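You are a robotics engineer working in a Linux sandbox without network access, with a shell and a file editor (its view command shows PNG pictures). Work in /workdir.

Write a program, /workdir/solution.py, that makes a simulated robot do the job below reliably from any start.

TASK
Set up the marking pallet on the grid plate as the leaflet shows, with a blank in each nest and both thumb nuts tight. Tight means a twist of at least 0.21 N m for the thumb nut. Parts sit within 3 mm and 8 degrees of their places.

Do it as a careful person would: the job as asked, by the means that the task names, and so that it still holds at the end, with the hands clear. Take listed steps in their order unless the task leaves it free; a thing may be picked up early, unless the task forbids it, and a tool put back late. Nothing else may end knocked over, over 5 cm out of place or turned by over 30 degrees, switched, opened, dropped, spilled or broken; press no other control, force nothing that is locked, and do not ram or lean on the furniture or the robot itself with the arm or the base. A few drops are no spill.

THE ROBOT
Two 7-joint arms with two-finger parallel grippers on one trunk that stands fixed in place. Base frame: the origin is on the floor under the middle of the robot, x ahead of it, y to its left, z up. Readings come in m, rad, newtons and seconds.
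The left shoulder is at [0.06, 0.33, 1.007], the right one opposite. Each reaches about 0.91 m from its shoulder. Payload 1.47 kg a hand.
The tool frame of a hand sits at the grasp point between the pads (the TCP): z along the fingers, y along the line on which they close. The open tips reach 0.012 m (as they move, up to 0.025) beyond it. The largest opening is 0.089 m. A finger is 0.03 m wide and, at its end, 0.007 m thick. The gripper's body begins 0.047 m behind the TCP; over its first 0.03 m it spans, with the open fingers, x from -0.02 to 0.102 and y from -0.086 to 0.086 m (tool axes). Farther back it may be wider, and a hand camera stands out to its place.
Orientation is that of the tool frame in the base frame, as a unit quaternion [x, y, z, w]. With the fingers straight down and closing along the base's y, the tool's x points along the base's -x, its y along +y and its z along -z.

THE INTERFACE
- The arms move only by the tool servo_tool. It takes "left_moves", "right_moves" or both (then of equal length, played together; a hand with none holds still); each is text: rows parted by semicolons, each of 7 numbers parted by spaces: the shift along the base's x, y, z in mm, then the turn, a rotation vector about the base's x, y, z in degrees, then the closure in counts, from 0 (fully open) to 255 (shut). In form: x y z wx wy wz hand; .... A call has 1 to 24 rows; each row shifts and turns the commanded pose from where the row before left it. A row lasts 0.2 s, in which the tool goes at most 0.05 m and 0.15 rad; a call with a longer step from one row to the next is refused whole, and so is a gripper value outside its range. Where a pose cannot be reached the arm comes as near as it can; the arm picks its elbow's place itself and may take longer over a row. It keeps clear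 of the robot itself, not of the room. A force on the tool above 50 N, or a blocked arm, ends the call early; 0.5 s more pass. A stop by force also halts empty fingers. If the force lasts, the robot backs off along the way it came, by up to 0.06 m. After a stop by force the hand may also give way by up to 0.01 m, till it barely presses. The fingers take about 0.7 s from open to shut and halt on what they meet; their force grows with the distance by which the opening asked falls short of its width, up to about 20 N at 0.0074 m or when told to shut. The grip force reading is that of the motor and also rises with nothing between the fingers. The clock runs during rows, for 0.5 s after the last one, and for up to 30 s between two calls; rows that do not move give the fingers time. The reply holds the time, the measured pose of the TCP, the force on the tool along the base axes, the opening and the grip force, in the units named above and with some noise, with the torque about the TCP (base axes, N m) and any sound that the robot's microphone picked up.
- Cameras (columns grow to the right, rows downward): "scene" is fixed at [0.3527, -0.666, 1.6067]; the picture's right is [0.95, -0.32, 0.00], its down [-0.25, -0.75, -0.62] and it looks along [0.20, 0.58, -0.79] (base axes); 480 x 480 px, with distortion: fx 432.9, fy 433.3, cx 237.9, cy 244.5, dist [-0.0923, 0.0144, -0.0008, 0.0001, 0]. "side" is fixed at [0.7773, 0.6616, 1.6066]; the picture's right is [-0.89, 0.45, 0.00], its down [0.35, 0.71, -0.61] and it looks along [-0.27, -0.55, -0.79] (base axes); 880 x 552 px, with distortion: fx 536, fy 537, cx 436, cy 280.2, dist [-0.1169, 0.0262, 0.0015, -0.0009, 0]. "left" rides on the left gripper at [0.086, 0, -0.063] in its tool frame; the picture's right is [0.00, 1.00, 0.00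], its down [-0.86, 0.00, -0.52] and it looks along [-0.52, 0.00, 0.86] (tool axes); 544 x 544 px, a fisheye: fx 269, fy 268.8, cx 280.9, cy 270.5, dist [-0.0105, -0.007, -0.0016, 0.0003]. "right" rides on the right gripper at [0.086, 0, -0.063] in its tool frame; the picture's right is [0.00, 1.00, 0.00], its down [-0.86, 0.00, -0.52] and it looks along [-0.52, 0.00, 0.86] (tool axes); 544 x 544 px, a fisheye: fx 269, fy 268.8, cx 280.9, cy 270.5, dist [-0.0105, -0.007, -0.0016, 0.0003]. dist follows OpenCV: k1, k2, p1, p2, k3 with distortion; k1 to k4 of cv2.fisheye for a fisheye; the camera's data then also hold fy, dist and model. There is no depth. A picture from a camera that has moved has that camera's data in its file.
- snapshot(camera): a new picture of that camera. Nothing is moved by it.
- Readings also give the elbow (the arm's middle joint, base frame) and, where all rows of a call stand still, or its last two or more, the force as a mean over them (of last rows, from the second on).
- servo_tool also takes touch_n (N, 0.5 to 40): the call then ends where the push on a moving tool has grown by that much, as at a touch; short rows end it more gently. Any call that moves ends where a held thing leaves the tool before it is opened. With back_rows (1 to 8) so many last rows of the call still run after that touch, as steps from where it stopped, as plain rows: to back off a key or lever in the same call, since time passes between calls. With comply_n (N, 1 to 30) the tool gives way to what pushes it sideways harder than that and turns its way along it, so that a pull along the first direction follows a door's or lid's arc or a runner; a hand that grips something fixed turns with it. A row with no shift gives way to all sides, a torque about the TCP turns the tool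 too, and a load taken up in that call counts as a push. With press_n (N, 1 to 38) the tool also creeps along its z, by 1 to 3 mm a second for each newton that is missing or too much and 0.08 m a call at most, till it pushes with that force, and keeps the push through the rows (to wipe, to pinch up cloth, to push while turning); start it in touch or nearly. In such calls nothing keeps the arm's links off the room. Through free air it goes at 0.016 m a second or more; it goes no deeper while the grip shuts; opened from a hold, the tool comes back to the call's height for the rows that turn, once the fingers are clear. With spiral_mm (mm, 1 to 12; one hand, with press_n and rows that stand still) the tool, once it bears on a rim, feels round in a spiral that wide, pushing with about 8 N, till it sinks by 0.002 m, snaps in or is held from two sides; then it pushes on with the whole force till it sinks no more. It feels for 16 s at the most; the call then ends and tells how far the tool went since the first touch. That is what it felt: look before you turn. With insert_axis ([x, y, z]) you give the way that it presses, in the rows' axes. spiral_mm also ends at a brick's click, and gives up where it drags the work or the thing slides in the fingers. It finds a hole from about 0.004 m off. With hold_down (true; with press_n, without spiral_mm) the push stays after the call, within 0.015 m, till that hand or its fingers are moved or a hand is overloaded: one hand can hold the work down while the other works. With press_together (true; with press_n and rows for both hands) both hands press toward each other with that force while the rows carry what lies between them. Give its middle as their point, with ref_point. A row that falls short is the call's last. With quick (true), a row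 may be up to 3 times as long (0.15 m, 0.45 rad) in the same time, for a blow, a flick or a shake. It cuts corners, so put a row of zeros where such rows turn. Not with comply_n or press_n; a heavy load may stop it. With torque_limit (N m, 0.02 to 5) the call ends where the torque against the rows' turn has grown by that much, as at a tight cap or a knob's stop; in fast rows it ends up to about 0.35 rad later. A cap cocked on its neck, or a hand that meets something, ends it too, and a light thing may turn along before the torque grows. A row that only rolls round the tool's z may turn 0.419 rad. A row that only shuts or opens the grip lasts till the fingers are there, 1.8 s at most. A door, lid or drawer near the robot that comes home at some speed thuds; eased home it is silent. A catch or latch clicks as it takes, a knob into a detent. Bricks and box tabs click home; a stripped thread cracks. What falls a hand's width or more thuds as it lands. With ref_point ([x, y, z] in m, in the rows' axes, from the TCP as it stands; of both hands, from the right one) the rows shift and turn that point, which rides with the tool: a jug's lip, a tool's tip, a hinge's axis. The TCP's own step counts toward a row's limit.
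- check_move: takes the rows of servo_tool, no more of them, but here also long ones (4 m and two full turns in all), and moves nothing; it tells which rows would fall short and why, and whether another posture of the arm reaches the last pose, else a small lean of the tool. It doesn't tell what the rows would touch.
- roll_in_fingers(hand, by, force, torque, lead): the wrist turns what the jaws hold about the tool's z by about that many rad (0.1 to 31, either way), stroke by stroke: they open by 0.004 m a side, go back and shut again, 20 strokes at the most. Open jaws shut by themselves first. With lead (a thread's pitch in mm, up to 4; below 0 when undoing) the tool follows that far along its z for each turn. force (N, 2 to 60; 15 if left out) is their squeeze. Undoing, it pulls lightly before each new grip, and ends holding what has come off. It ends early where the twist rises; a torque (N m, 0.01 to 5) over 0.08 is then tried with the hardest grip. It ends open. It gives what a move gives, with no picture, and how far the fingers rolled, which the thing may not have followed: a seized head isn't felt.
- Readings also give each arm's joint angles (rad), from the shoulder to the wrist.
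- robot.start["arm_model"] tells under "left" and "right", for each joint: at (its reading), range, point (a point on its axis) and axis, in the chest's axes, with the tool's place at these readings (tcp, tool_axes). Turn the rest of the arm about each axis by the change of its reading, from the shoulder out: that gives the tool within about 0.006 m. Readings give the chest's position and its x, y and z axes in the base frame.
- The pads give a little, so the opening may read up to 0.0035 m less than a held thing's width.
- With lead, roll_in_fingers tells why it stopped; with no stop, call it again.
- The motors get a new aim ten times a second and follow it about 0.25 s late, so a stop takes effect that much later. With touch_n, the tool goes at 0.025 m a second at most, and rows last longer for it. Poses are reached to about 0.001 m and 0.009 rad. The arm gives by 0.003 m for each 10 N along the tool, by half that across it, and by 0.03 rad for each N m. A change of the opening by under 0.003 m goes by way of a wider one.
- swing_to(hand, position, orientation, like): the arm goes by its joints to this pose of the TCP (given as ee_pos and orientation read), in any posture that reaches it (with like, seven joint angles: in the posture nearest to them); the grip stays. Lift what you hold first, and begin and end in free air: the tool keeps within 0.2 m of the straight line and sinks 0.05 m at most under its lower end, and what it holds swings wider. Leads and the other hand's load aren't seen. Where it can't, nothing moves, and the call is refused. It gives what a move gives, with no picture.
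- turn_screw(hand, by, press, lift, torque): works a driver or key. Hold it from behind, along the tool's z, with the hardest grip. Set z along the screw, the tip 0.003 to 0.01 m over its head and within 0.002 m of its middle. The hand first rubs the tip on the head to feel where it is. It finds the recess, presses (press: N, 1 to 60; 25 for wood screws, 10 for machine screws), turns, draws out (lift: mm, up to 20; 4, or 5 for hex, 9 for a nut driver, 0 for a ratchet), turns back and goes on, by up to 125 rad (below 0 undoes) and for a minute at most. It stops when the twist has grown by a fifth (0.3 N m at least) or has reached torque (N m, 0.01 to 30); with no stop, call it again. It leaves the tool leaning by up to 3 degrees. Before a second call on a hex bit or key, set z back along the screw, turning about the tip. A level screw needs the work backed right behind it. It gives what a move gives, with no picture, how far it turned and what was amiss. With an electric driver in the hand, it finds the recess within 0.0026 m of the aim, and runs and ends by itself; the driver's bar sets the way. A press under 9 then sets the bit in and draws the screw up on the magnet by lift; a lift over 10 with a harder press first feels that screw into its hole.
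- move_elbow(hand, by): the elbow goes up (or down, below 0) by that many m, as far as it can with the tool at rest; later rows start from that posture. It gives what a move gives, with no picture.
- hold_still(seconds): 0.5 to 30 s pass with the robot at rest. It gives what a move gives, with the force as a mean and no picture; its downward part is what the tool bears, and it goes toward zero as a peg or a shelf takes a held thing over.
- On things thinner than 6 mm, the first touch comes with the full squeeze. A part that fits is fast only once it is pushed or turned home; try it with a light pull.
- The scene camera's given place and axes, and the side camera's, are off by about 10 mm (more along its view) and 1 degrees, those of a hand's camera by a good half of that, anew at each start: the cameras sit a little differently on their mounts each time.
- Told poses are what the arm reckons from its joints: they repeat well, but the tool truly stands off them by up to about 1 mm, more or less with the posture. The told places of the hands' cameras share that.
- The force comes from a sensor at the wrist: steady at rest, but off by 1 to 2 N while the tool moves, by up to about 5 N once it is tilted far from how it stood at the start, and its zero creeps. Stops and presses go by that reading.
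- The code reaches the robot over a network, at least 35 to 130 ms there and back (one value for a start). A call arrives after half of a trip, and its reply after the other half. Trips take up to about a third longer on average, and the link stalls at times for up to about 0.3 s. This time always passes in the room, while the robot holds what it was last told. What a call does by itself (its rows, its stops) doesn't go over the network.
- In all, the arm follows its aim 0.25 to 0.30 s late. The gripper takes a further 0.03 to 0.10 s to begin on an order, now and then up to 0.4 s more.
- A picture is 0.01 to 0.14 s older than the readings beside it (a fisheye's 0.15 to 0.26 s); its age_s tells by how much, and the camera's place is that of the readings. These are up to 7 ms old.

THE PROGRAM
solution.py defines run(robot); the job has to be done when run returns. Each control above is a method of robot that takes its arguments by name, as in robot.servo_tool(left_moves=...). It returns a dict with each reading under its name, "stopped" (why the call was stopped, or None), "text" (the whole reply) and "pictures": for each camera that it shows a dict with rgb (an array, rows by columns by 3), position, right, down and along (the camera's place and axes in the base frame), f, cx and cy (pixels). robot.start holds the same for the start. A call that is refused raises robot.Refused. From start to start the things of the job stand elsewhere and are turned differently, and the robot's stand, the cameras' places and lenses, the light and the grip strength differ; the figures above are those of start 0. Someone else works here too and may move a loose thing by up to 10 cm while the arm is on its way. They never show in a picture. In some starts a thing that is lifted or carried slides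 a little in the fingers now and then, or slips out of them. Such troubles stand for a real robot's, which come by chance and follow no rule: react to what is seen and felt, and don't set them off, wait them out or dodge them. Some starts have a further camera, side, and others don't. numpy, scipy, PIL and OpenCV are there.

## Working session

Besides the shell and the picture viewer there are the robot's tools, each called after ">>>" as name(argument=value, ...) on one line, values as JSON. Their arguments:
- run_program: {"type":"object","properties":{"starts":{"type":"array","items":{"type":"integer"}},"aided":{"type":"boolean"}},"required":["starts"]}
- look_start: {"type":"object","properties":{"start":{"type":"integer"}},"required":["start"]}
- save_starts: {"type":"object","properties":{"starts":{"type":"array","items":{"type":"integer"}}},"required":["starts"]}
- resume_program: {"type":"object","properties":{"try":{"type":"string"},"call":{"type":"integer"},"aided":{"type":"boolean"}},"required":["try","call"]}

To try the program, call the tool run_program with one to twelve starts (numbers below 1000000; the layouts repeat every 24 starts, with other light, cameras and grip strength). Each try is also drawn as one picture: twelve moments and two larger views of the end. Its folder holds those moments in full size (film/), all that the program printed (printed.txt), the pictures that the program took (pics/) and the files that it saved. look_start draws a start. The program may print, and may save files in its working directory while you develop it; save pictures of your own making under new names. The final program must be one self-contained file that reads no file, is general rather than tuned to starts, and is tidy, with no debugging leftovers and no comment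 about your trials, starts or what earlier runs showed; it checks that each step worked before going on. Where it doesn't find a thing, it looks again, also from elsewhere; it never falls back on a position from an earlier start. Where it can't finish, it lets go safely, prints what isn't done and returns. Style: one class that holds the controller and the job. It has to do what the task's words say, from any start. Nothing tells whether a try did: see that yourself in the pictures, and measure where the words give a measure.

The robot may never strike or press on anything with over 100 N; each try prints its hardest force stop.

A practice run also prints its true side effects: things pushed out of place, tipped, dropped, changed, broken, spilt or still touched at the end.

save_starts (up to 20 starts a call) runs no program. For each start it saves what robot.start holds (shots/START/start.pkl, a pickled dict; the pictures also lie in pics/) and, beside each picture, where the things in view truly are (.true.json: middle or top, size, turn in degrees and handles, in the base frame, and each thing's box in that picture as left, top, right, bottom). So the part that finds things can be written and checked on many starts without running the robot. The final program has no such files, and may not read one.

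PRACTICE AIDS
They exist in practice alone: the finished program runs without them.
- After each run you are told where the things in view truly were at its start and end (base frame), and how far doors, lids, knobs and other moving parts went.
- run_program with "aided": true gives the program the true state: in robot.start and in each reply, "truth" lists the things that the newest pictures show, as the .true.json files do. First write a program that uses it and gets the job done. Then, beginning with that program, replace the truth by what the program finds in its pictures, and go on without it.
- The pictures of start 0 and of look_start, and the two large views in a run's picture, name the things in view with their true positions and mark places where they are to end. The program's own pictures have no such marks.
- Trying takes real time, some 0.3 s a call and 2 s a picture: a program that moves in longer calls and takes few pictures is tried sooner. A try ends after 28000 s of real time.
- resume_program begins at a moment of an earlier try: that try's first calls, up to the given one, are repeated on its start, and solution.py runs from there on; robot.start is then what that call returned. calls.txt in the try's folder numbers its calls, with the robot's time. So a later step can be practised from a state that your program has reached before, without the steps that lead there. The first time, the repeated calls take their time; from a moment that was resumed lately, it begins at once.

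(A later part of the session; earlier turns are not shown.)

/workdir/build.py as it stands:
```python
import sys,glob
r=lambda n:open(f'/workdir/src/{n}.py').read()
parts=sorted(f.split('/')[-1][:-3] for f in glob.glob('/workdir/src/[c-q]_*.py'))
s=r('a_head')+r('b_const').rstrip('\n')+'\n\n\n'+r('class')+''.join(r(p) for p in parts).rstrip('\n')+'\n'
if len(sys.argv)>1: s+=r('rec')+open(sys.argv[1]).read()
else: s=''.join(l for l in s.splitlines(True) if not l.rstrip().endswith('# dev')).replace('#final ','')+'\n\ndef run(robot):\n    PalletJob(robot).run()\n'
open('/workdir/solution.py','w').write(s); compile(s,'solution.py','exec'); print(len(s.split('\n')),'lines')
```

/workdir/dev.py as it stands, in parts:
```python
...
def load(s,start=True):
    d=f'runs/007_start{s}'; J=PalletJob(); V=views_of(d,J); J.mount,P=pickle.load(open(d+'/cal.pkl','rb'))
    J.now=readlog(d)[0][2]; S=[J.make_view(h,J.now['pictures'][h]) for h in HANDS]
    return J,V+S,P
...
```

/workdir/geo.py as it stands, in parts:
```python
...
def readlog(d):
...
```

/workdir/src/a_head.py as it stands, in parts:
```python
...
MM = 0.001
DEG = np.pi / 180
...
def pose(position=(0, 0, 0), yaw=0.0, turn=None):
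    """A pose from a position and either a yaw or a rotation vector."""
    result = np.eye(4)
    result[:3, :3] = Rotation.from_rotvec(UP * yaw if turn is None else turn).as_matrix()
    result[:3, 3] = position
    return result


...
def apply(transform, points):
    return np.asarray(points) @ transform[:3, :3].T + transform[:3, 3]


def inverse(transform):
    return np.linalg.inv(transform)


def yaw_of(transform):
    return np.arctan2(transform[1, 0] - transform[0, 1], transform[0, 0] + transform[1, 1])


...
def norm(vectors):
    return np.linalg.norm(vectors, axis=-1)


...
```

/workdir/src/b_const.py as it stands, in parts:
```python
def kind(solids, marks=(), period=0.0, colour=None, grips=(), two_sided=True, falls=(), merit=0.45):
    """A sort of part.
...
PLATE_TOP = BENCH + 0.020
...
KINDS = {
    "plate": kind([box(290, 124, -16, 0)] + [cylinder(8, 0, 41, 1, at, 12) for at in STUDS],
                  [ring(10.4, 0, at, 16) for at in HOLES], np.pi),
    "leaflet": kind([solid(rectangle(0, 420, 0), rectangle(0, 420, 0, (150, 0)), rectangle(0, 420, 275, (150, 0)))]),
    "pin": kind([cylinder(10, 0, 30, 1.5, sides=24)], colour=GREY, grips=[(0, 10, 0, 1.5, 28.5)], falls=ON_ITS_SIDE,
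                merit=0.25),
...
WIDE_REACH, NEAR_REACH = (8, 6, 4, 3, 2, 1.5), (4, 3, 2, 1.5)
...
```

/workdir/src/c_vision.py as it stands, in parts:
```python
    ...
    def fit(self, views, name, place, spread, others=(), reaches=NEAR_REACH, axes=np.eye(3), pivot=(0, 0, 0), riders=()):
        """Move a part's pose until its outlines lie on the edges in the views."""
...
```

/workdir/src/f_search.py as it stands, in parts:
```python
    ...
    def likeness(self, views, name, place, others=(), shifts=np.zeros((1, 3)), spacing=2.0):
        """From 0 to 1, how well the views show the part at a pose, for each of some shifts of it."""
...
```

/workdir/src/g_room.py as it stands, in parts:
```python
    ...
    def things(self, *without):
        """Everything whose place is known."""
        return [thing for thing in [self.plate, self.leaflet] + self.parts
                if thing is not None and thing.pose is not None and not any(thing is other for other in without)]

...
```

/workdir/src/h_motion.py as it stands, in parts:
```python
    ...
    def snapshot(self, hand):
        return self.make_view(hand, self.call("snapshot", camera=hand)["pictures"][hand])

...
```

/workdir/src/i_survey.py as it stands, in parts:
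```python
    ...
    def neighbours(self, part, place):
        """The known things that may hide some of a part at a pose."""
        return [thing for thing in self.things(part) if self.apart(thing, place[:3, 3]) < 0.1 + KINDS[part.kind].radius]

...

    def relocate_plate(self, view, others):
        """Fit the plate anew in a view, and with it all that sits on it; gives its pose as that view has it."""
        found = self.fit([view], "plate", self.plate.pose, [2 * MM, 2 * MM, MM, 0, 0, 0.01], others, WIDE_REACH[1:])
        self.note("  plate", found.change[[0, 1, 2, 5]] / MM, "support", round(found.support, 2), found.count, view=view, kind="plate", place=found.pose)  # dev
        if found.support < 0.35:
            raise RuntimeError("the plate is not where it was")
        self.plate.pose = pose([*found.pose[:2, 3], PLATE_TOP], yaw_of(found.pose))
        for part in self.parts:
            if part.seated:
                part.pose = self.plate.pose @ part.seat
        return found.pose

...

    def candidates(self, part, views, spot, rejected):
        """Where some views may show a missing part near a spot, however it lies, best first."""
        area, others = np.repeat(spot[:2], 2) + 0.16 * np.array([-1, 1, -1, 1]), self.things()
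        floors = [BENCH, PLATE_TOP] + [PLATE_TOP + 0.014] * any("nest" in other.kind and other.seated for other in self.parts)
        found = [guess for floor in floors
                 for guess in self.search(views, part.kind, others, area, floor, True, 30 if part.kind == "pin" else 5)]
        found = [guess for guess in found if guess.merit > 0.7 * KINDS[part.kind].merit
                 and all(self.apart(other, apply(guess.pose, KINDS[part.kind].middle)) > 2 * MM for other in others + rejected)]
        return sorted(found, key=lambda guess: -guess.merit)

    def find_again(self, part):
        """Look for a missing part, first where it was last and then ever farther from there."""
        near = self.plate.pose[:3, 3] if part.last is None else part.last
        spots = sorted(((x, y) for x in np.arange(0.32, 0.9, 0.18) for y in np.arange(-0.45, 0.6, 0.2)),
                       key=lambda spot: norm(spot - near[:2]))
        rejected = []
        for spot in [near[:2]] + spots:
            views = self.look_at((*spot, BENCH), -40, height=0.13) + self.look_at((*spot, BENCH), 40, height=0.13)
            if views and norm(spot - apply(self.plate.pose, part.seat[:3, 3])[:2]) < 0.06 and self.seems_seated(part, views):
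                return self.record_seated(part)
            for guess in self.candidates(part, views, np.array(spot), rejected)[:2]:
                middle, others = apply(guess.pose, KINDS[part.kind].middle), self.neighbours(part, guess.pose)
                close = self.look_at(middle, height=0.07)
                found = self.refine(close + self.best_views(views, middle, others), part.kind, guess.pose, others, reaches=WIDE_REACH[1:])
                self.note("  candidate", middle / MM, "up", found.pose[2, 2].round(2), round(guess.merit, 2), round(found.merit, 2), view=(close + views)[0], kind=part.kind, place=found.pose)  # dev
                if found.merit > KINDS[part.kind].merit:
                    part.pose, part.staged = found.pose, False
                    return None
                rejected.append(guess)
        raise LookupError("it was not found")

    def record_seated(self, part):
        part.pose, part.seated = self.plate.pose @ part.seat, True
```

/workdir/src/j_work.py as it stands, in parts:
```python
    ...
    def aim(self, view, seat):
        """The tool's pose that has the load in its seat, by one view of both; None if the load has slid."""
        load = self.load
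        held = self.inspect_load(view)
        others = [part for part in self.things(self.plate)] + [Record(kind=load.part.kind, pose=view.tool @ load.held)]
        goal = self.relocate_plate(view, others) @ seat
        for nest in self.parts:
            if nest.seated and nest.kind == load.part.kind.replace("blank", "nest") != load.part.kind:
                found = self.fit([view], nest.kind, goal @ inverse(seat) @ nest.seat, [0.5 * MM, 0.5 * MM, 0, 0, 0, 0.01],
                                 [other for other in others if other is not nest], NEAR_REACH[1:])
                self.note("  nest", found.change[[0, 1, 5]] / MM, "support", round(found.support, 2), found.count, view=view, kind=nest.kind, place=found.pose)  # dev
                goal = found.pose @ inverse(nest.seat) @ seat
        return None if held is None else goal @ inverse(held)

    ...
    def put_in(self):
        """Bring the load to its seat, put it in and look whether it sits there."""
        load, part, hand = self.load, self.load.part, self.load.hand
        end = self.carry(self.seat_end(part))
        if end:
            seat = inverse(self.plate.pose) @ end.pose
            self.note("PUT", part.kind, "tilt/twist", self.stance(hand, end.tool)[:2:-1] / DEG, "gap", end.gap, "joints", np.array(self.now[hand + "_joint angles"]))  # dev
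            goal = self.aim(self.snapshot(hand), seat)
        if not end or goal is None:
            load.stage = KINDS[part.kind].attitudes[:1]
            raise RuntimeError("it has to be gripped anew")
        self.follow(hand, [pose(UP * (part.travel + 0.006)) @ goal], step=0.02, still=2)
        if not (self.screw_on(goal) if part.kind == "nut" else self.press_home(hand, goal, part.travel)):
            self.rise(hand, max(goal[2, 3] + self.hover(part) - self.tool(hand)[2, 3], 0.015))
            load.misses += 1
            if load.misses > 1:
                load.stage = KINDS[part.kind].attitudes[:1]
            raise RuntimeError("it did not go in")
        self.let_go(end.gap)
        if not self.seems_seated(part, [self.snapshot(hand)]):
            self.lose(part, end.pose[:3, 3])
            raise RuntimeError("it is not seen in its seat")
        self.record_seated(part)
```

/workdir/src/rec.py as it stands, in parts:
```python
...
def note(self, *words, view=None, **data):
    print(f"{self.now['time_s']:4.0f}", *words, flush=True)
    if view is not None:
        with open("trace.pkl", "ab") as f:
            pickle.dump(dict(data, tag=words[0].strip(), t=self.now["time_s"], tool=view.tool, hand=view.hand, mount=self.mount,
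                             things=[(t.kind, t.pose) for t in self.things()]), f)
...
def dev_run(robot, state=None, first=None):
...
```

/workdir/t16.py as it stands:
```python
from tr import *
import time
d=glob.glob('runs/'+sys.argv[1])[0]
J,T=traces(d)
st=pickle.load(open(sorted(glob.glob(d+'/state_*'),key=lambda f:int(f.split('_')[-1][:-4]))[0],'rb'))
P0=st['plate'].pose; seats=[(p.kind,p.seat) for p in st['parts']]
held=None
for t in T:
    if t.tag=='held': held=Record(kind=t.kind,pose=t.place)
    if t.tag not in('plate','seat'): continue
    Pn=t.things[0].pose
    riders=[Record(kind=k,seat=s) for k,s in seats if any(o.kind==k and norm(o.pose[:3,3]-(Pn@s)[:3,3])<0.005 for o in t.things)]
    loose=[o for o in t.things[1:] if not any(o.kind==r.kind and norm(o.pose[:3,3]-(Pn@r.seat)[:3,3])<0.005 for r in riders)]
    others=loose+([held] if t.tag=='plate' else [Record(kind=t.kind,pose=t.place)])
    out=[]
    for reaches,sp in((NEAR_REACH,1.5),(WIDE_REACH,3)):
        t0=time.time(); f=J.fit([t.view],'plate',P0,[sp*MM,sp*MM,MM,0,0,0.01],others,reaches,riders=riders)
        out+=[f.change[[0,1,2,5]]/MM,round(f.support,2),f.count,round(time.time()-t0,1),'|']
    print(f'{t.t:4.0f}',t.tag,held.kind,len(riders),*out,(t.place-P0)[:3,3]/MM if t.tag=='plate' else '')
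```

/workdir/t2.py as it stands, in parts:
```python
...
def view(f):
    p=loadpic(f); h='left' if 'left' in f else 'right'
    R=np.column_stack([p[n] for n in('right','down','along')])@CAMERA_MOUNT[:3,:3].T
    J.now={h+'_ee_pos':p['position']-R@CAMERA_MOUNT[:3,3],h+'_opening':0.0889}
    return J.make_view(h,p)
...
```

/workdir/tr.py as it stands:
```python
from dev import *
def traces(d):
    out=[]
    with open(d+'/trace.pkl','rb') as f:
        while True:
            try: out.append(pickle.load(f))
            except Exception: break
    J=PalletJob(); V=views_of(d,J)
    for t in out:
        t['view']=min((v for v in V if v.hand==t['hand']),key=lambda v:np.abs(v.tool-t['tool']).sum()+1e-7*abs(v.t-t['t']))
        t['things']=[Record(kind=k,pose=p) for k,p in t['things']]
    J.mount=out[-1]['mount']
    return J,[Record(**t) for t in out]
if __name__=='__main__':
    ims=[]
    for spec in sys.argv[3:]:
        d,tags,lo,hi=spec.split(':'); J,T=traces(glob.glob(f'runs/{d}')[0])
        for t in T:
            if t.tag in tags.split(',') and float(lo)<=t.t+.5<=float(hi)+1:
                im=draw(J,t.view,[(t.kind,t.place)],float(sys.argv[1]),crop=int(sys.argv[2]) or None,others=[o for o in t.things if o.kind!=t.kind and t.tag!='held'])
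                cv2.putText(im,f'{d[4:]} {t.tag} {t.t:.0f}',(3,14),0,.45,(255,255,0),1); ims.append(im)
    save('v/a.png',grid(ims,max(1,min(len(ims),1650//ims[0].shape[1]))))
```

```bash
cd /workdir && sed -i "s/held.kind,len/t.kind if held is None else held.kind,len/; s/^held=None/held=None/" t16.py && sed -i "s/(\[held\] if t.tag=='plate' else/([held] if t.tag=='plate' and held else/" t16.py && python t16.py 015_start3
```

```text
 138 seat pin 0 [ 0.35  0.34 -0.24 -0.42] 0.84 964 0.1 | [ 0.35  0.35 -0.23 -0.51] 0.84 964 0.1 | 
 152 plate pin 1 [ 0.03 -0.07 -0.02  0.26] 0.92 1238 0.1 | [ 0.03 -0.07 -0.02  0.27] 0.92 1238 0.1 | [ 0.03 -0.07 -0.02]
 161 seat pin 1 [0.45 0.16 0.01 0.49] 0.92 1224 0.1 | [0.45 0.16 0.   0.51] 0.92 1224 0.1 | 
 175 plate pin 2 [-0.3   0.2  -0.23 -0.43] 0.82 980 0.1 | [-0.31  0.2  -0.23 -0.56] 0.82 980 0.1 | [-0.46  0.17 -0.28]
 184 seat pin 2 [-0.23  0.07 -0.05 -1.84] 0.79 959 0.1 | [-0.22  0.06 -0.05 -1.82] 0.79 959 0.1 | 
 198 plate pin 3 [-0.03  0.25  0.03  1.29] 0.86 1403 0.1 | [-0.03  0.25  0.03  1.3 ] 0.86 1403 0.1 | [-0.03  0.25  0.03]
 207 seat pin 3 [0.16 0.19 0.08 1.17] 0.86 1383 0.1 | [0.16 0.19 0.08 1.17] 0.86 1383 0.1 | 
 223 plate pin 4 [-0.16  0.22  0.15  0.32] 0.83 902 0.1 | [-0.16  0.22  0.16  0.31] 0.83 902 0.1 | [-0.56  0.09 -0.02]
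 232 seat pin 4 [-0.51  0.29 -0.06 -0.73] 0.81 876 0.0 | [-0.52  0.29 -0.06 -0.77] 0.81 876 0.1 | 
 258 plate pin 5 [-0.86  0.01 -1.36 -0.8 ] 0.82 974 0.1 | [-0.87  0.01 -1.35 -0.84] 0.82 974 0.1 | [-0.87  0.02 -1.37]
 267 seat pin 5 [-0.75  0.3  -1.42  0.01] 0.83 951 0.1 | [-0.75  0.31 -1.43 -0.01] 0.83 951 0.1 | 
 281 plate spacer 6 [ 0.38 -0.7   0.21  0.61] 0.72 493 0.1 | [ 0.38 -0.71  0.21  0.63] 0.72 493 0.1 | [ 0.4  -0.7   0.26]
 291 seat spacer 6 [ 0.81 -0.72  0.16  0.74] 0.71 522 0.1 | [ 0.8  -0.73  0.18  0.75] 0.71 522 0.1 | 
 314 plate spacer 7 [-0.2  -0.46 -0.82  0.94] 0.73 855 0.1 | [-0.19 -0.47 -0.82  1.1 ] 0.73 855 0.1 | [-0.25 -0.51 -0.9 ]
 324 seat spacer 7 [-0.01 -0.53 -0.55  1.96] 0.74 858 0.1 | [-0.01 -0.54 -0.56  1.92] 0.74 858 0.1 | 
 339 plate target 8 [ 0.52  0.57  0.13 -0.15] 0.89 1073 0.1 | [ 0.52  0.57  0.14 -0.19] 0.89 1073 0.1 | [0.52 0.6  0.14]
 348 seat target 8 [0.24 0.12 0.01 0.03] 0.89 1049 0.1 | [0.24 0.13 0.02 0.01] 0.89 1049 0.1 | 
 363 plate target 9 [-0.48 -0.08  0.21  1.11] 0.83 789 0.1 | [-0.48 -0.08  0.21  1.17] 0.83 789 0.1 | [-0.74 -0.14 -0.01]
 371 seat target 9 [-0.59 -0.25 -0.23  1.01] 0.82 822 0.1 | [-0.6  -0.25 -0.24  0.99] 0.82 822 0.1 | 
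 393 plate round nest 10 [-0.67  0.38 -0.28  0.67] 0.82 993 0.1 | [-0.68  0.37 -0.28  0.68] 0.82 993 0.1 | [-0.67  0.43 -0.28]
 402 seat round nest 10 [-0.95  0.25 -0.28  1.41] 0.82 1133 0.1 | [-0.94  0.25 -0.28  1.4 ] 0.82 1133 0.1 | 
 420 plate oblong nest 11 [-0.67  0.35 -0.34  1.47] 0.71 1212 0.1 | [-0.67  0.35 -0.33  1.48] 0.71 1211 0.1 | [-0.68  0.24 -0.34]
 429 seat oblong nest 11 [-0.41 -0.1  -0.34  0.72] 0.71 1250 0.1 | [-0.41 -0.1  -0.34  0.74] 0.71 1250 0.2 | 
 446 plate hexagon nest 12 [-0.75  0.45 -0.92  1.13] 0.77 1205 0.1 | [-0.75  0.45 -0.93  1.15] 0.77 1205 0.2 | [-0.84  0.47 -0.95]
 455 seat hexagon nest 12 [-0.87  0.03 -1.08  0.73] 0.75 1352 0.1 | [-0.87  0.03 -1.08  0.71] 0.75 1352 0.2 | 
 471 plate round blank 13 [ 0.05  0.12 -0.26 -2.43] 0.78 1006 0.1 | [ 0.05  0.12 -0.26 -2.45] 0.78 1006 0.2 | [-0.1   0.26  0.26]
 479 seat round blank 13 [ 0.    0.21 -0.62 -4.64] 0.78 1097 0.1 | [-0.    0.21 -0.63 -4.59] 0.78 1097 0.2 | 
 499 plate oblong blank 14 [ 0.21 -0.24 -0.75 -2.37] 0.72 1557 0.1 | [ 0.21 -0.24 -0.75 -2.4 ] 0.72 1557 0.2 | [-0.02  0.22 -0.2 ]
 508 seat oblong blank 14 [ 0.01 -0.52 -0.62 -1.74] 0.72 1694 0.1 | [ 0.   -0.52 -0.62 -1.66] 0.72 1694 0.2 | 
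 522 plate hexagon blank 15 [-0.99  0.15 -0.84 -0.21] 0.67 1423 0.1 | [-0.99  0.15 -0.84 -0.19] 0.67 1423 0.2 | [-2.99 -0.62 -1.2 ]
 531 seat hexagon blank 15 [-0.31  0.01 -0.3   0.86] 0.67 1462 0.1 | [-0.32  0.   -0.3   0.87] 0.67 1462 0.2 | 
 540 seat hexagon blank 15 [-0.97 -0.35 -1.14 -0.55] 0.72 1571 0.1 | [-0.97 -0.35 -1.14 -0.53] 0.72 1571 0.2 | 
 555 seat hexagon blank 15 [-0.96 -0.39 -1.1  -0.49] 0.74 1571 0.1 | [-0.96 -0.38 -1.1  -0.51] 0.74 1571 0.2 | 
 570 seat hexagon blank 15 [-0.87 -0.23 -0.79 -0.08] 0.73 1654 0.1 | [-0.88 -0.22 -0.78 -0.01] 0.73 1654 0.2 | 
 582 seat hexagon blank 15 [-1.39 -0.65 -1.24 -0.42] 0.74 1388 0.1 | [-1.39 -0.65 -1.23 -0.41] 0.74 1387 0.2 | 
```

```bash
cd /workdir && python - <<'E'
p='src/i_survey.py'; s=open(p).read()
a=s.index('    def relocate_plate'); b=s.index('    def candidates')
s=s[:a]+'''    def relocate_plate(self, view, blockers):
        """Fit the plate and all that sits on it anew in a view; gives its pose as that view has it."""
        riders = [part for part in self.parts if part.seated]
        others = self.things(self.plate, *riders) + blockers
        found = self.fit([view], "plate", self.plate.pose, [2 * MM, 2 * MM, MM, 0, 0, 0.01], others, WIDE_REACH, riders=riders)
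        self.note("  plate", found.change[[0, 1, 2, 5]] / MM, "support", round(found.support, 2), found.count, view=view, kind="plate", place=found.pose)  # dev
        if found.support < 0.45:
            raise RuntimeError("the plate is not where it was")
        self.plate.pose = pose([*found.pose[:2, 3], PLATE_TOP], yaw_of(found.pose))
        for part in riders:
            part.pose = self.plate.pose @ part.seat
        return found.pose

    def seems_seated(self, part, view):
        """Whether a view shows a part in its seat."""
        seat = self.relocate_plate(view, [Record(kind=part.kind, pose=self.plate.pose @ part.seat)]) @ part.seat
        others, turns = self.neighbours(part, seat), 0.02 * bool(KINDS[part.kind].period)
        found = self.fit([view], part.kind, seat, [1.5 * MM, 1.5 * MM, 0, 0, 0, turns], others)
        merit = self.likeness([view], part.kind, found.pose, others)[0]
        self.note("  seat", part.kind, found.change[[0, 1, 5]] / MM, "support", round(found.support, 2), found.count, "merit", round(merit, 2), view=view, kind=part.kind, place=found.pose)  # dev
        return merit > 0.6 * KINDS[part.kind].merit and norm(found.change[:2]) < 2.5 * MM and abs(found.change[5]) < 6 * DEG

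'''+s[b:]
s=s.replace('''            if views and norm(spot - apply(self.plate.pose, part.seat[:3, 3])[:2]) < 0.06 and self.seems_seated(part, views):
                return self.record_seated(part)
''','''            at_seat = norm(spot - apply(self.plate.pose, part.seat[:3, 3])[:2]) < 0.06
            if at_seat and any(self.seems_seated(part, view) for view in views):
                return self.record_seated(part)
''')
open(p,'w').write(s)
p='src/j_work.py'; s=open(p).read()
a=s.index('        others = [part for part in self.things(self.plate)]'); b=s.index('        return None if held is None')
s=s[:a]+'''        carried = Record(kind=load.part.kind, pose=view.tool @ load.held)
        goal = self.relocate_plate(view, [carried]) @ seat
        for nest in self.parts:
            if nest.seated and nest.kind == load.part.kind.replace("blank", "nest") != load.part.kind:
                found = self.fit([view], nest.kind, goal @ inverse(seat) @ nest.seat, [0.5 * MM, 0.5 * MM, 0, 0, 0, 0.01],
                                 self.things(self.plate, nest) + [carried], NEAR_REACH[1:])
                self.note("  nest", found.change[[0, 1, 5]] / MM, "support", round(found.support, 2), found.count, view=view, kind=nest.kind, place=found.pose)  # dev
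                goal = found.pose @ inverse(nest.seat) @ seat
'''+s[b:]
s=s.replace("self.seems_seated(part, [self.snapshot(hand)])","self.seems_seated(part, self.snapshot(hand))")
open(p,'w').write(s)
E
cat > x/res.py <<'E'


def run(robot):
    dev_run(robot, state="/workdir/runs/015_start3/state_294.pkl")
E
python build.py x/res.py; sed -n 292,297p runs/015_start3/calls.txt | cut -c1-150
```

```text
1494 lines
292 506.4 s servo_tool
293 508.1 s servo_tool
294 508.2 s snapshot
295 509.1 s check_move
296 512.5 s servo_tool
297 512.6 s snapshot
```

>>> resume_program(try="015_start3", call=294)

```text
start 3: the program ran to its end; ended at 1069 s after 307 calls; force stops 0; side effects: none; picture: runs/016_start3/film.png
truly, at the start (base frame, m): grid plate middle [0.524, 0.05, 0.771], turned 116.0 degrees; locating pin middle [0.459, -0.208, 0.755], turned 26.0 degrees; locating pin middle [0.297, -0.132, 0.755], turned 36.0 degrees; locating pin middle [0.274, -0.204, 0.755], turned -158.0 degrees; locating pin middle [0.641, -0.149, 0.755], turned 10.0 degrees; locating pin middle [0.432, -0.254, 0.755], turned -134.0 degrees; locating pin middle [0.293, -0.017, 0.755], turned -54.0 degrees; camera target middle [0.513, -0.275, 0.753], turned -26.0 degrees; camera target middle [0.278, -0.059, 0.753], turned -49.0 degrees; round nest middle [0.588, 0.359, 0.747], turned 58.0 degrees; cylinder cap middle [0.304, 0.393, 0.75], turned -68.0 degrees; oblong nest middle [0.493, 0.502, 0.747], turned 113.0 degrees; spool cover middle [0.719, 0.389, 0.75], turned -156.0 degrees; hexagon nest middle [0.387, 0.471, 0.747], turned 9.0 degrees; gland blank middle [0.477, 0.368, 0.75], turned 152.0 degrees; marking mask middle [0.351, 0.053, 0.749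], turned -93.0 degrees
truly, at the end (base frame, m): grid plate middle [0.521, 0.048, 0.771], turned 116.0 degrees; locating pin middle [0.519, -0.037, 0.761], turned 37.0 degrees; locating pin middle [0.486, 0.03, 0.761], turned 82.0 degrees; locating pin middle [0.453, 0.097, 0.761], turned -53.0 degrees; locating pin middle [0.591, -0.001, 0.761], turned 60.0 degrees; locating pin middle [0.525, 0.133, 0.761], turned -97.0 degrees; locating pin middle [0.558, 0.066, 0.761], turned -42.0 degrees; camera target middle [0.541, -0.081, 0.76], turned -5.0 degrees; camera target middle [0.502, 0.178, 0.76], turned -51.0 degrees; round nest middle [0.555, -0.02, 0.767], turned 116.0 degrees; cylinder cap middle [0.555, -0.02, 0.777], turned -103.0 degrees; oblong nest middle [0.522, 0.048, 0.767], turned 116.0 degrees; spool cover middle [0.523, 0.048, 0.777], turned 116.0 degrees; hexagon nest middle [0.489, 0.115, 0.767], turned -64.0 degrees; gland blank middle [0.489, 0.115, 0.777], turned 116.0 degrees; marking mask middle [0.522, 0.048, 0.796], turned -64.0 degrees
  0.9] F [ 0.3 -0.9 -0.2] M -0.01 o 0.0352 
 887   stroke 6.0 [ 0.9 -0.8 -0.2] F [ 0.9 -3.1 -0.1] M 0.01 o 0.0273 
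 896   stroke 10.3 [ 0.3 -0.7 -1.3] F [ 1.5 -2.6 -0.2] M 0.02 o 0.0275 
 900   pull 4.7 [-0.2  0.1  0.1]
 910   stroke 11.5 [ 0.1  0.5 -0.6] F [-3.3 -2.   0.1] M 0.01 o 0.0279 
 918   stroke 12.7 [ 0.5 -1.   1. ] F [-1.4 -5.2  2.6] M 0.02 o 0.0279 
 926   stroke 13.9 [ 0.2  0.4 -1.3] F [-1.5 -4.   0.3] M 0.0 o 0.0273 
 934   stroke 15.1 [ 0.5 -0.2  0.4] F [-2.5 -6.5  2.5] M 0.01 o 0.0273 
 942   stroke 16.3 [ 0.1  0.2 -0.2] F [-2.5 -6.1  2.9] M 0.02 o 0.0275 
 950   stroke 17.5 [ 0.5 -0.1 -0.4] F [-2.1 -7.2  1.5] M 0.02 o 0.0279 
 958   stroke 18.7 [ 0.2  0.3 -0.1] F [-1.8 -7.9  1.4] M 0.0 o 0.0273 
 966   stroke 19.9 [ 0.4 -0.   0.5] F [-0.3 -8.9  2.9] M 0.01 o 0.0273 
 974   stroke 21.1 [ 0.1  1.4 -1.6] F [-0.5 -7.2 -0.5] M 0.02 o 0.0279 
nut: row 1 steps farther than a row can; nothing moved.
 980 PUT nut tilt/twist [  0.  -24.2] gap 0.007 joints [ 1.   0.7 -0.2  1.4  0.1  1.1  0.4]
 980   held [ 0.  -0.3 -0.4  0. ] doubt [ 0.5  0.2 26.8  0. ] support 0.12 127 merit 0.0
 980   plate [-0.2 -0.2 -1.1  0.7] support 0.67 1322
 984   touch [-0.  -0.6  2.7]
 984   range -1.7000000000000004 2.600000000000001
 986   stroke 1.7 [-0.  -0.3  0.7] F [ 0.2 -0.6  0. ] M 0.01 o 0.0361 
 996   stroke 6.0 [-0.2  1.4  1.8] F [1.2 4.4 0.5] M 0.03 o 0.0275 
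1005   stroke 10.3 [-1.   1.1 -0.4] F [1.7 7.  0. ] M 0.03 o 0.0273 
1008   pull 3.3 [-0.7 -0.3  0.1]
nut: row 1 steps farther than a row can; nothing moved.
1016 PUT nut tilt/twist [  0.  -24.2] gap 0.007 joints [ 1.   0.7 -0.1  1.4  0.1  1.1  0.4]
1016   held [-0.2 -1.3  7.5  0. ] doubt [ 0.5  0.2 26.6  0. ] support 0.14 127 merit 0.01
1016   plate [-1.  -0.8 -1.1  7.7] support 0.65 1339
1020   touch [0.2 0.5 3. ]
1020   range -1.7000000000000004 2.500000000000001
1022   stroke 1.7 [0.3 2.1 2.1] F [0.  0.2 0.3] M -0.01 o 0.0356 
1031   stroke 5.9 [0.  1.1 1.6] F [0.9 4.  1.2] M 0.17 o 0.0275 
1039   stroke 12.7 [0.4 0.9 1.1] F [ 1.1 -0.4  0.6] M -0.04 o 0.0275 stopped in row 3 (right hand): the torque grew by the amount asked; th
1042   pull 5.2 [0. 0. 0.]
1048   stroke 12.7 [ 0.4  1.3 -0.1] F [ 0.5 -0.2  0.2] M 0.09 o 0.0273 stopped in row 2 (right hand): the torque grew by the amount asked; th
nut: it slipped out of the fingers.
1062   plate [-0.2  1.1 -1.1 -2.1] support 0.69 1305
1062   seat nut [-0.4 -0.1  0. ] support 0.69 113 merit 0.56
The pallet is set up and both thumb nuts are tight.
END 1069.1
```

```bash
cd /workdir && cut -c1-190 runs/016_start3/printed.txt | head -75
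```

```text
 508 == call 0
 508 PICK hexagon blank left tilt/twist [ 0.  -1.6] cost 1.1 gap 0.016  at [477.8 367.3 740. ]
 512   see hexagon blank [-0.8 -0.2] -0.6 merit 0.81
 518   shut 31.9 miss [-0.4 -0.4  0.3] grip 19.8
 523 PUT hexagon blank tilt/twist [ 0.  -7.9] gap 0.007 joints [ 1.5  0.4 -1.1  2.1  0.5  0.9 -0.5]
 523   held [ 0.1 -0.6 15.  -0.2] doubt [ 0.5  0.1 15.   8.7] support 0.81 84 merit 0.55
 523   plate [-0.3 -0.6 -0.5 -0.3] support 0.7 1330
 523   nest [ 0.1 -0.1 -4.4] support 0.71 262
 528   press 0.8 [ 0.9 -0.7  0.5] F [-2.5  0.5  8.7]
 531   plate [-0.  -0.  -0.3 -0.2] support 0.68 1407
 531   seat hexagon blank [ 0.8 -1.3  2.9] support 0.84 70 merit 0.62
 531 == call 16
 531 PICK mask left tilt/twist [  0.  -50.4] cost 0.8 gap 0.016  at [351.8  53.2 740. ]
 536   see mask [-0.2 -0.4] 0.4 merit 0.72
 542   shut 44.0 miss [0.2 0.4 0.3] grip 19.9
 546 PUT mask tilt/twist [  0. -33.] gap 0.007 joints [ 1.4  0.6 -1.   1.9  0.5  1.  -0.9]
 546   held [-0.4 -0.2 15.9  2.2] doubt [0.  0.  0.9 0.4] support 0.61 868 merit 0.56
 546   plate [ 0.3  0.4 -0.4 -0.3] support 0.76 545
 552   press 0.4 [ 0.6 -0.1  0.2] F [-4.6  2.1  9.6]
 556   plate [ 0.1 -0.4  0.   0.2] support 0.74 1010
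 556   seat mask [0.6 0.1 0.8] support 0.6 827 merit 0.7
 556 == call 32
 556 PICK nut right tilt/twist [0.  0.8] cost 1.8 gap 0.016  at [ 613.4 -190.4  740. ]
 566   see nut [-1.3 -0.5] 0.0 merit 0.57
 570   shut 27.3 miss [ 0.2  0.4 -0.1] grip 20.2
nut: it slipped out of the fingers.
 582   plate [ 0.3  1.1 -1.1  0.8] support 0.68 1355
 582   seat nut [-1.3  0.5  0. ] support 0.18 113 merit 0.01
 582   plate [ 1.1 -0.5 -1.2  0.2] support 0.67 1354
 582   seat nut [ 0.4 -0.   0. ] support 0.15 113 merit 0.01
 588   candidate [ 601.9 -142.4  747. ] up 1.0 0.69 0.62
 588 PICK nut right tilt/twist [ 0.  -4.1] cost 1.8 gap 0.016  at [ 601.8 -142.5  740. ]
 590   see nut [-1.2 -0. ] 0.0 merit 0.58
 596   shut 27.3 miss [0.6 0.4 0.7] grip 20.1
 600 PUT nut tilt/twist [ 0.  -1.3] gap 0.007 joints [ 0.8  0.5 -0.4  1.7  0.2  1.  -0.1]
 600   held [  0.1   0.2 -24.    0. ] doubt [ 0.3  0.1 11.7  0. ] support 0.64 90 merit 0.64
 600   plate [-1.2 -0.1 -1.5 -0.4] support 0.69 1386
 604   touch [ 0.  -0.1  6.4]
 604   range -2.1000000000000005 2.2000000000000006
 606   stroke 2.1 [1.5 2.6 6. ] F [0.4 3.9 0.6] M 0.02 o 0.0273 
 615   stroke 6.4 [1.  1.4 4.8] F [ 3.4  3.  -0.3] M 0.03 o 0.0273 
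 625   stroke 10.7 [0.5 1.  3.3] F [2.7 4.1 0. ] M 0.02 o 0.0273 
 628   pull 2.7 [-0.6 -0.5  0.2]
nut: row 1 steps farther than a row can; nothing moved.
 636 PUT nut tilt/twist [ 0.  -1.4] gap 0.007 joints [ 0.8  0.5 -0.4  1.7  0.2  1.  -0.1]
 636   held [-0.  -0.  -2.6  0. ] doubt [ 0.6  0.2 27.5  0. ] support 0.14 127 merit -0.01
 636   plate [-0.4 -0.7 -1.2 -4.9] support 0.69 1395
 640   touch [-0.7  0.6  1.5]
 640   range -2.1000000000000005 2.2000000000000006
 642   stroke 2.1 [ 0.   1.5 -0. ] F [-0.1 -0.5 -0.6] M 0.01 o 0.0356 
 651   stroke 6.4 [0.7 0.6 0.3] F [0.  0.  2.8] M 0.02 o 0.0275 
 660   stroke 10.7 [ 0.5  0.1 -0.9] F [ 0.9 -1.7  0. ] M 0.01 o 0.0279 
 664   pull 5.8 [0. 0. 0.]
 675   stroke 11.9 [ 0.4 -0.  -0.1] F [ 0.6  0.  -0.2] M 0.01 o 0.0279 
 683   stroke 13.1 [ 0.7  1.2 -0. ] F [ 1.7  3.1 -0.1] M 0.02 o 0.0275 
 691   stroke 14.3 [0.6 0.4 0.1] F [1.6 1.7 0.1] M 0.03 o 0.0273 
 698   stroke 15.5 [ 0.5  1.1 -0.2] F [-1.4  2.1  0.1] M 0.01 o 0.0279 
 706   stroke 16.7 [ 0.2  0.4 -0.2] F [ 1.1 -2.1  0.1] M 0.03 o 0.0279 
 714   stroke 17.9 [ 0.5  0.3 -0.3] F [-1.2 -0.3  0.3] M 0.02 o 0.0273 
 721   stroke 19.1 [0.3 0.8 0.3] F [-1.3  2.6  0.1] M 0.03 o 0.0275 
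 729   stroke 20.3 [ 0.1  0.1 -0. ] F [ 0.7 -3.2 -0.2] M 0.0 o 0.0279 
 736   stroke 21.5 [ 0.1 -0.  -0.1] F [-2.7 -1.6  0.7] M -0.01 o 0.0275 
 744   stroke 22.7 [ 0.3  0.7 -0.3] F [-0.1 -0.2  0.1] M 0.0 o 0.0273 
 752   stroke 23.9 [0.2 0.3 0.4] F [-0.6 -0.3  2.8] M 0.04 o 0.0279 
 759   stroke 25.1 [ 0.2 -0.   0.3] F [-0.1 -1.1  2.7] M 0.02 o 0.0279 
 767   stroke 26.3 [ 0.1  0.8 -0.2] F [-4.2 -1.3  0.6] M 0.01 o 0.0273 
 774   stroke 27.5 [ 0.   0.3 -0.4] F [ 0.4 -0.3  0. ] M 0.0 o 0.0273 
 782   stroke 28.7 [0.3 0.6 0.3] F [-3.6 -2.7  1.9] M 0.02 o 0.0279 
 791   stroke 29.9 [ 0.   0.6 -0.5] F [0.5 0.5 0. ] M 0.03 o 0.0273 
 796   stroke 30.2 [ 0.8 -0.2 -0.4] F [-1.5 -1.5 -0.2] M -0.11 o 0.0268 stopped in row 5 (right hand): the torque grew by the amount asked; th
 802   stroke 30.5 [ 0.6 -0.2  0.1] F [-0.6 -0.8 -0.2] M -0.12 o 0.0268 stopped in row 6 (right hand): the torque grew by the amount asked; th
 805   plate [ 1.2 -0.5  0.3 -6.5] support 0.72 1489
 805   seat nut [-0.9  1.   0. ] support 0.88 99 merit 0.66
 805 == call 168
 805 PICK nut right tilt/twist [ 0. -1.] cost 1.8 gap 0.016  at [ 609.6 -320.4  740. ]
```

View /workdir/runs/016_start3/film.png

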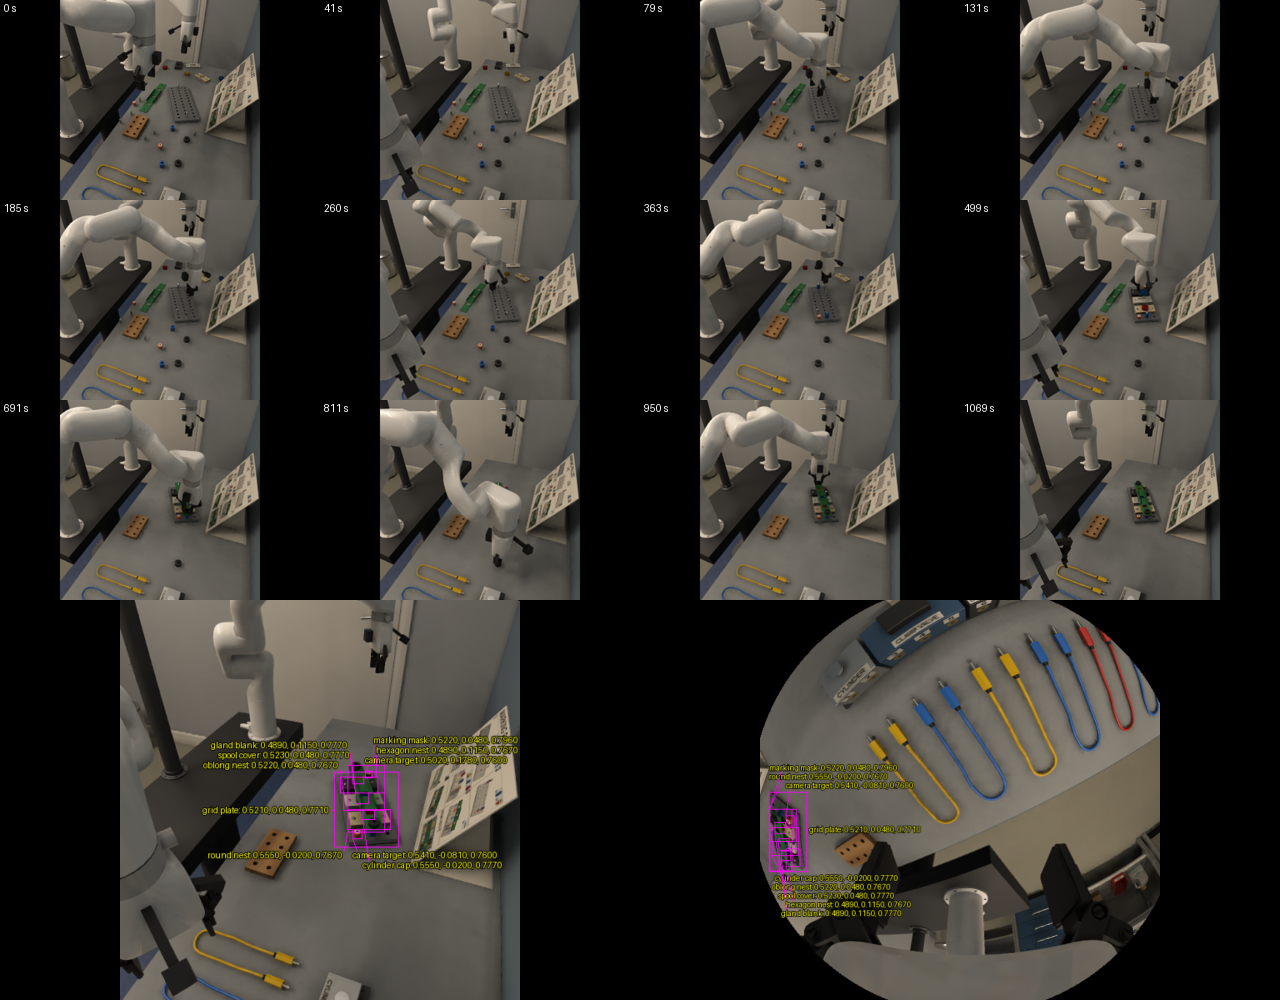

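```bash
cd /workdir; ls runs | tail -12; python - <<'E'
from geo import *
L=readlog('runs/016_start3')
print('real',L[-1][3])
for i,(n,kw,r,t) in enumerate(L):
    if 'time_s' in r and (792<r['time_s']<804 or 1029<r['time_s']<1056) and n=='servo_tool':
        rows=kw['right_moves'].split(';')
        print(i,round(r['time_s']),len(rows),rows[0],kw.get('torque_limit'),r['right_wrist_torque'],r['right_opening'],(r['stopped'] or '')[:200])
E
```

```text
007_start5
007_start7
007_start8
008_start3
009_start3
010_start3
011_start3
012_start3
013_start3
014_start3
015_start3
016_start3
real 1984.2121031284332
158 792 2 0.000 0.000 0.000 0.000 0.000 0.000 153 None [0.03, -0.01, 0.0] 0.0356 
159 794 3 -0.406 -0.435 0.142 -0.471 -0.043 22.838 153 None [0.13, -0.03, 0.0] 0.0356 
160 795 2 0.000 0.000 0.000 0.000 0.000 0.000 255 None [-0.03, 0.07, -0.02] 0.0279 
161 796 16 0.258 0.231 0.342 0.218 0.424 -4.186 255 0.26 [0.03, -0.03, -0.11] 0.0268 stopped in row 5 (right hand): the torque grew by the amount asked; the commanded pose is now the measured one
162 798 2 0.000 0.000 0.000 0.000 0.000 0.000 153 None [0.09, 0.01, 0.0] 0.0356 
163 799 1 -0.511 0.565 0.442 0.179 -0.062 15.393 153 None [0.09, 0.0, -0.01] 0.0356 
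164 800 2 0.000 0.000 0.000 0.000 0.000 0.000 255 None [-0.1, 0.05, 0.01] 0.0279 
165 802 16 -0.239 0.234 0.442 0.057 -0.125 -4.297 255 0.26 [0.01, -0.04, -0.12] 0.0268 stopped in row 6 (right hand): the torque grew by the amount asked; the commanded pose is now the measured one
166 804 2 0.000 0.000 0.000 0.000 0.000 0.000 156 None [0.07, 0.0, -0.01] 0.0343 
280 1031 15 -0.458 -0.696 -0.093 -0.020 0.396 -15.942 255 0.26 [0.11, 0.07, 0.17] 0.0275 
281 1033 2 0.000 0.000 0.000 0.000 0.000 0.000 153 None [0.05, -0.03, 0.0] 0.0361 
282 1036 11 0.205 -0.222 -0.274 -0.137 0.348 22.058 153 None [0.04, -0.01, 0.0] 0.0361 
283 1037 2 0.000 0.000 0.000 0.000 0.000 0.000 255 None [0.01, -0.05, 0.02] 0.0275 
284 1039 15 -0.058 -0.396 0.470 -0.374 -0.112 -16.056 255 0.26 [0.02, -0.03, -0.04] 0.0275 stopped in row 3 (right hand): the torque grew by the amount asked; the commanded pose is now the measured one
285 1040 3 0.000 0.000 0.000 0.000 0.000 0.000 255 None [-0.08, -0.06, 0.04] 0.0275 
286 1042 7 0.000 0.000 0.750 0.000 0.000 0.000 255 None [-0.03, 0.0, 0.09] 0.0275 
287 1043 1 0.000 0.000 -3.000 0.000 0.000 0.000 255 None [0.03, -0.05, 0.03] 0.0275 
288 1044 2 0.000 0.000 0.000 0.000 0.000 0.000 153 None [0.04, -0.01, 0.0] 0.0356 
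289 1046 4 0.444 -0.586 -1.333 -0.080 0.083 17.189 153 None [0.09, 0.07, 0.0] 0.0356 
290 1047 2 0.000 0.000 0.000 0.000 0.000 0.000 255 None [-0.08, -0.06, -0.01] 0.0275 
291 1048 18 0.570 -0.204 0.083 0.032 -0.111 5.100 255 0.26 [0.04, -0.02, 0.09] 0.0273 stopped in row 2 (right hand): the torque grew by the amount asked; the commanded pose is now the measured one
292 1050 4 0.000 0.000 15.021 0.000 0.000 0.000 255 None [0.09, 0.03, -0.01] 0.0 stopped in row 4 (right hand): the held thing left the tool; the commanded pose is now the measured one
294 1056 24 0.000 -0.000 0.000 -0.145 -0.079 -0.000 0 None [0.0, 0.01, 0.0] 0.0889 
```

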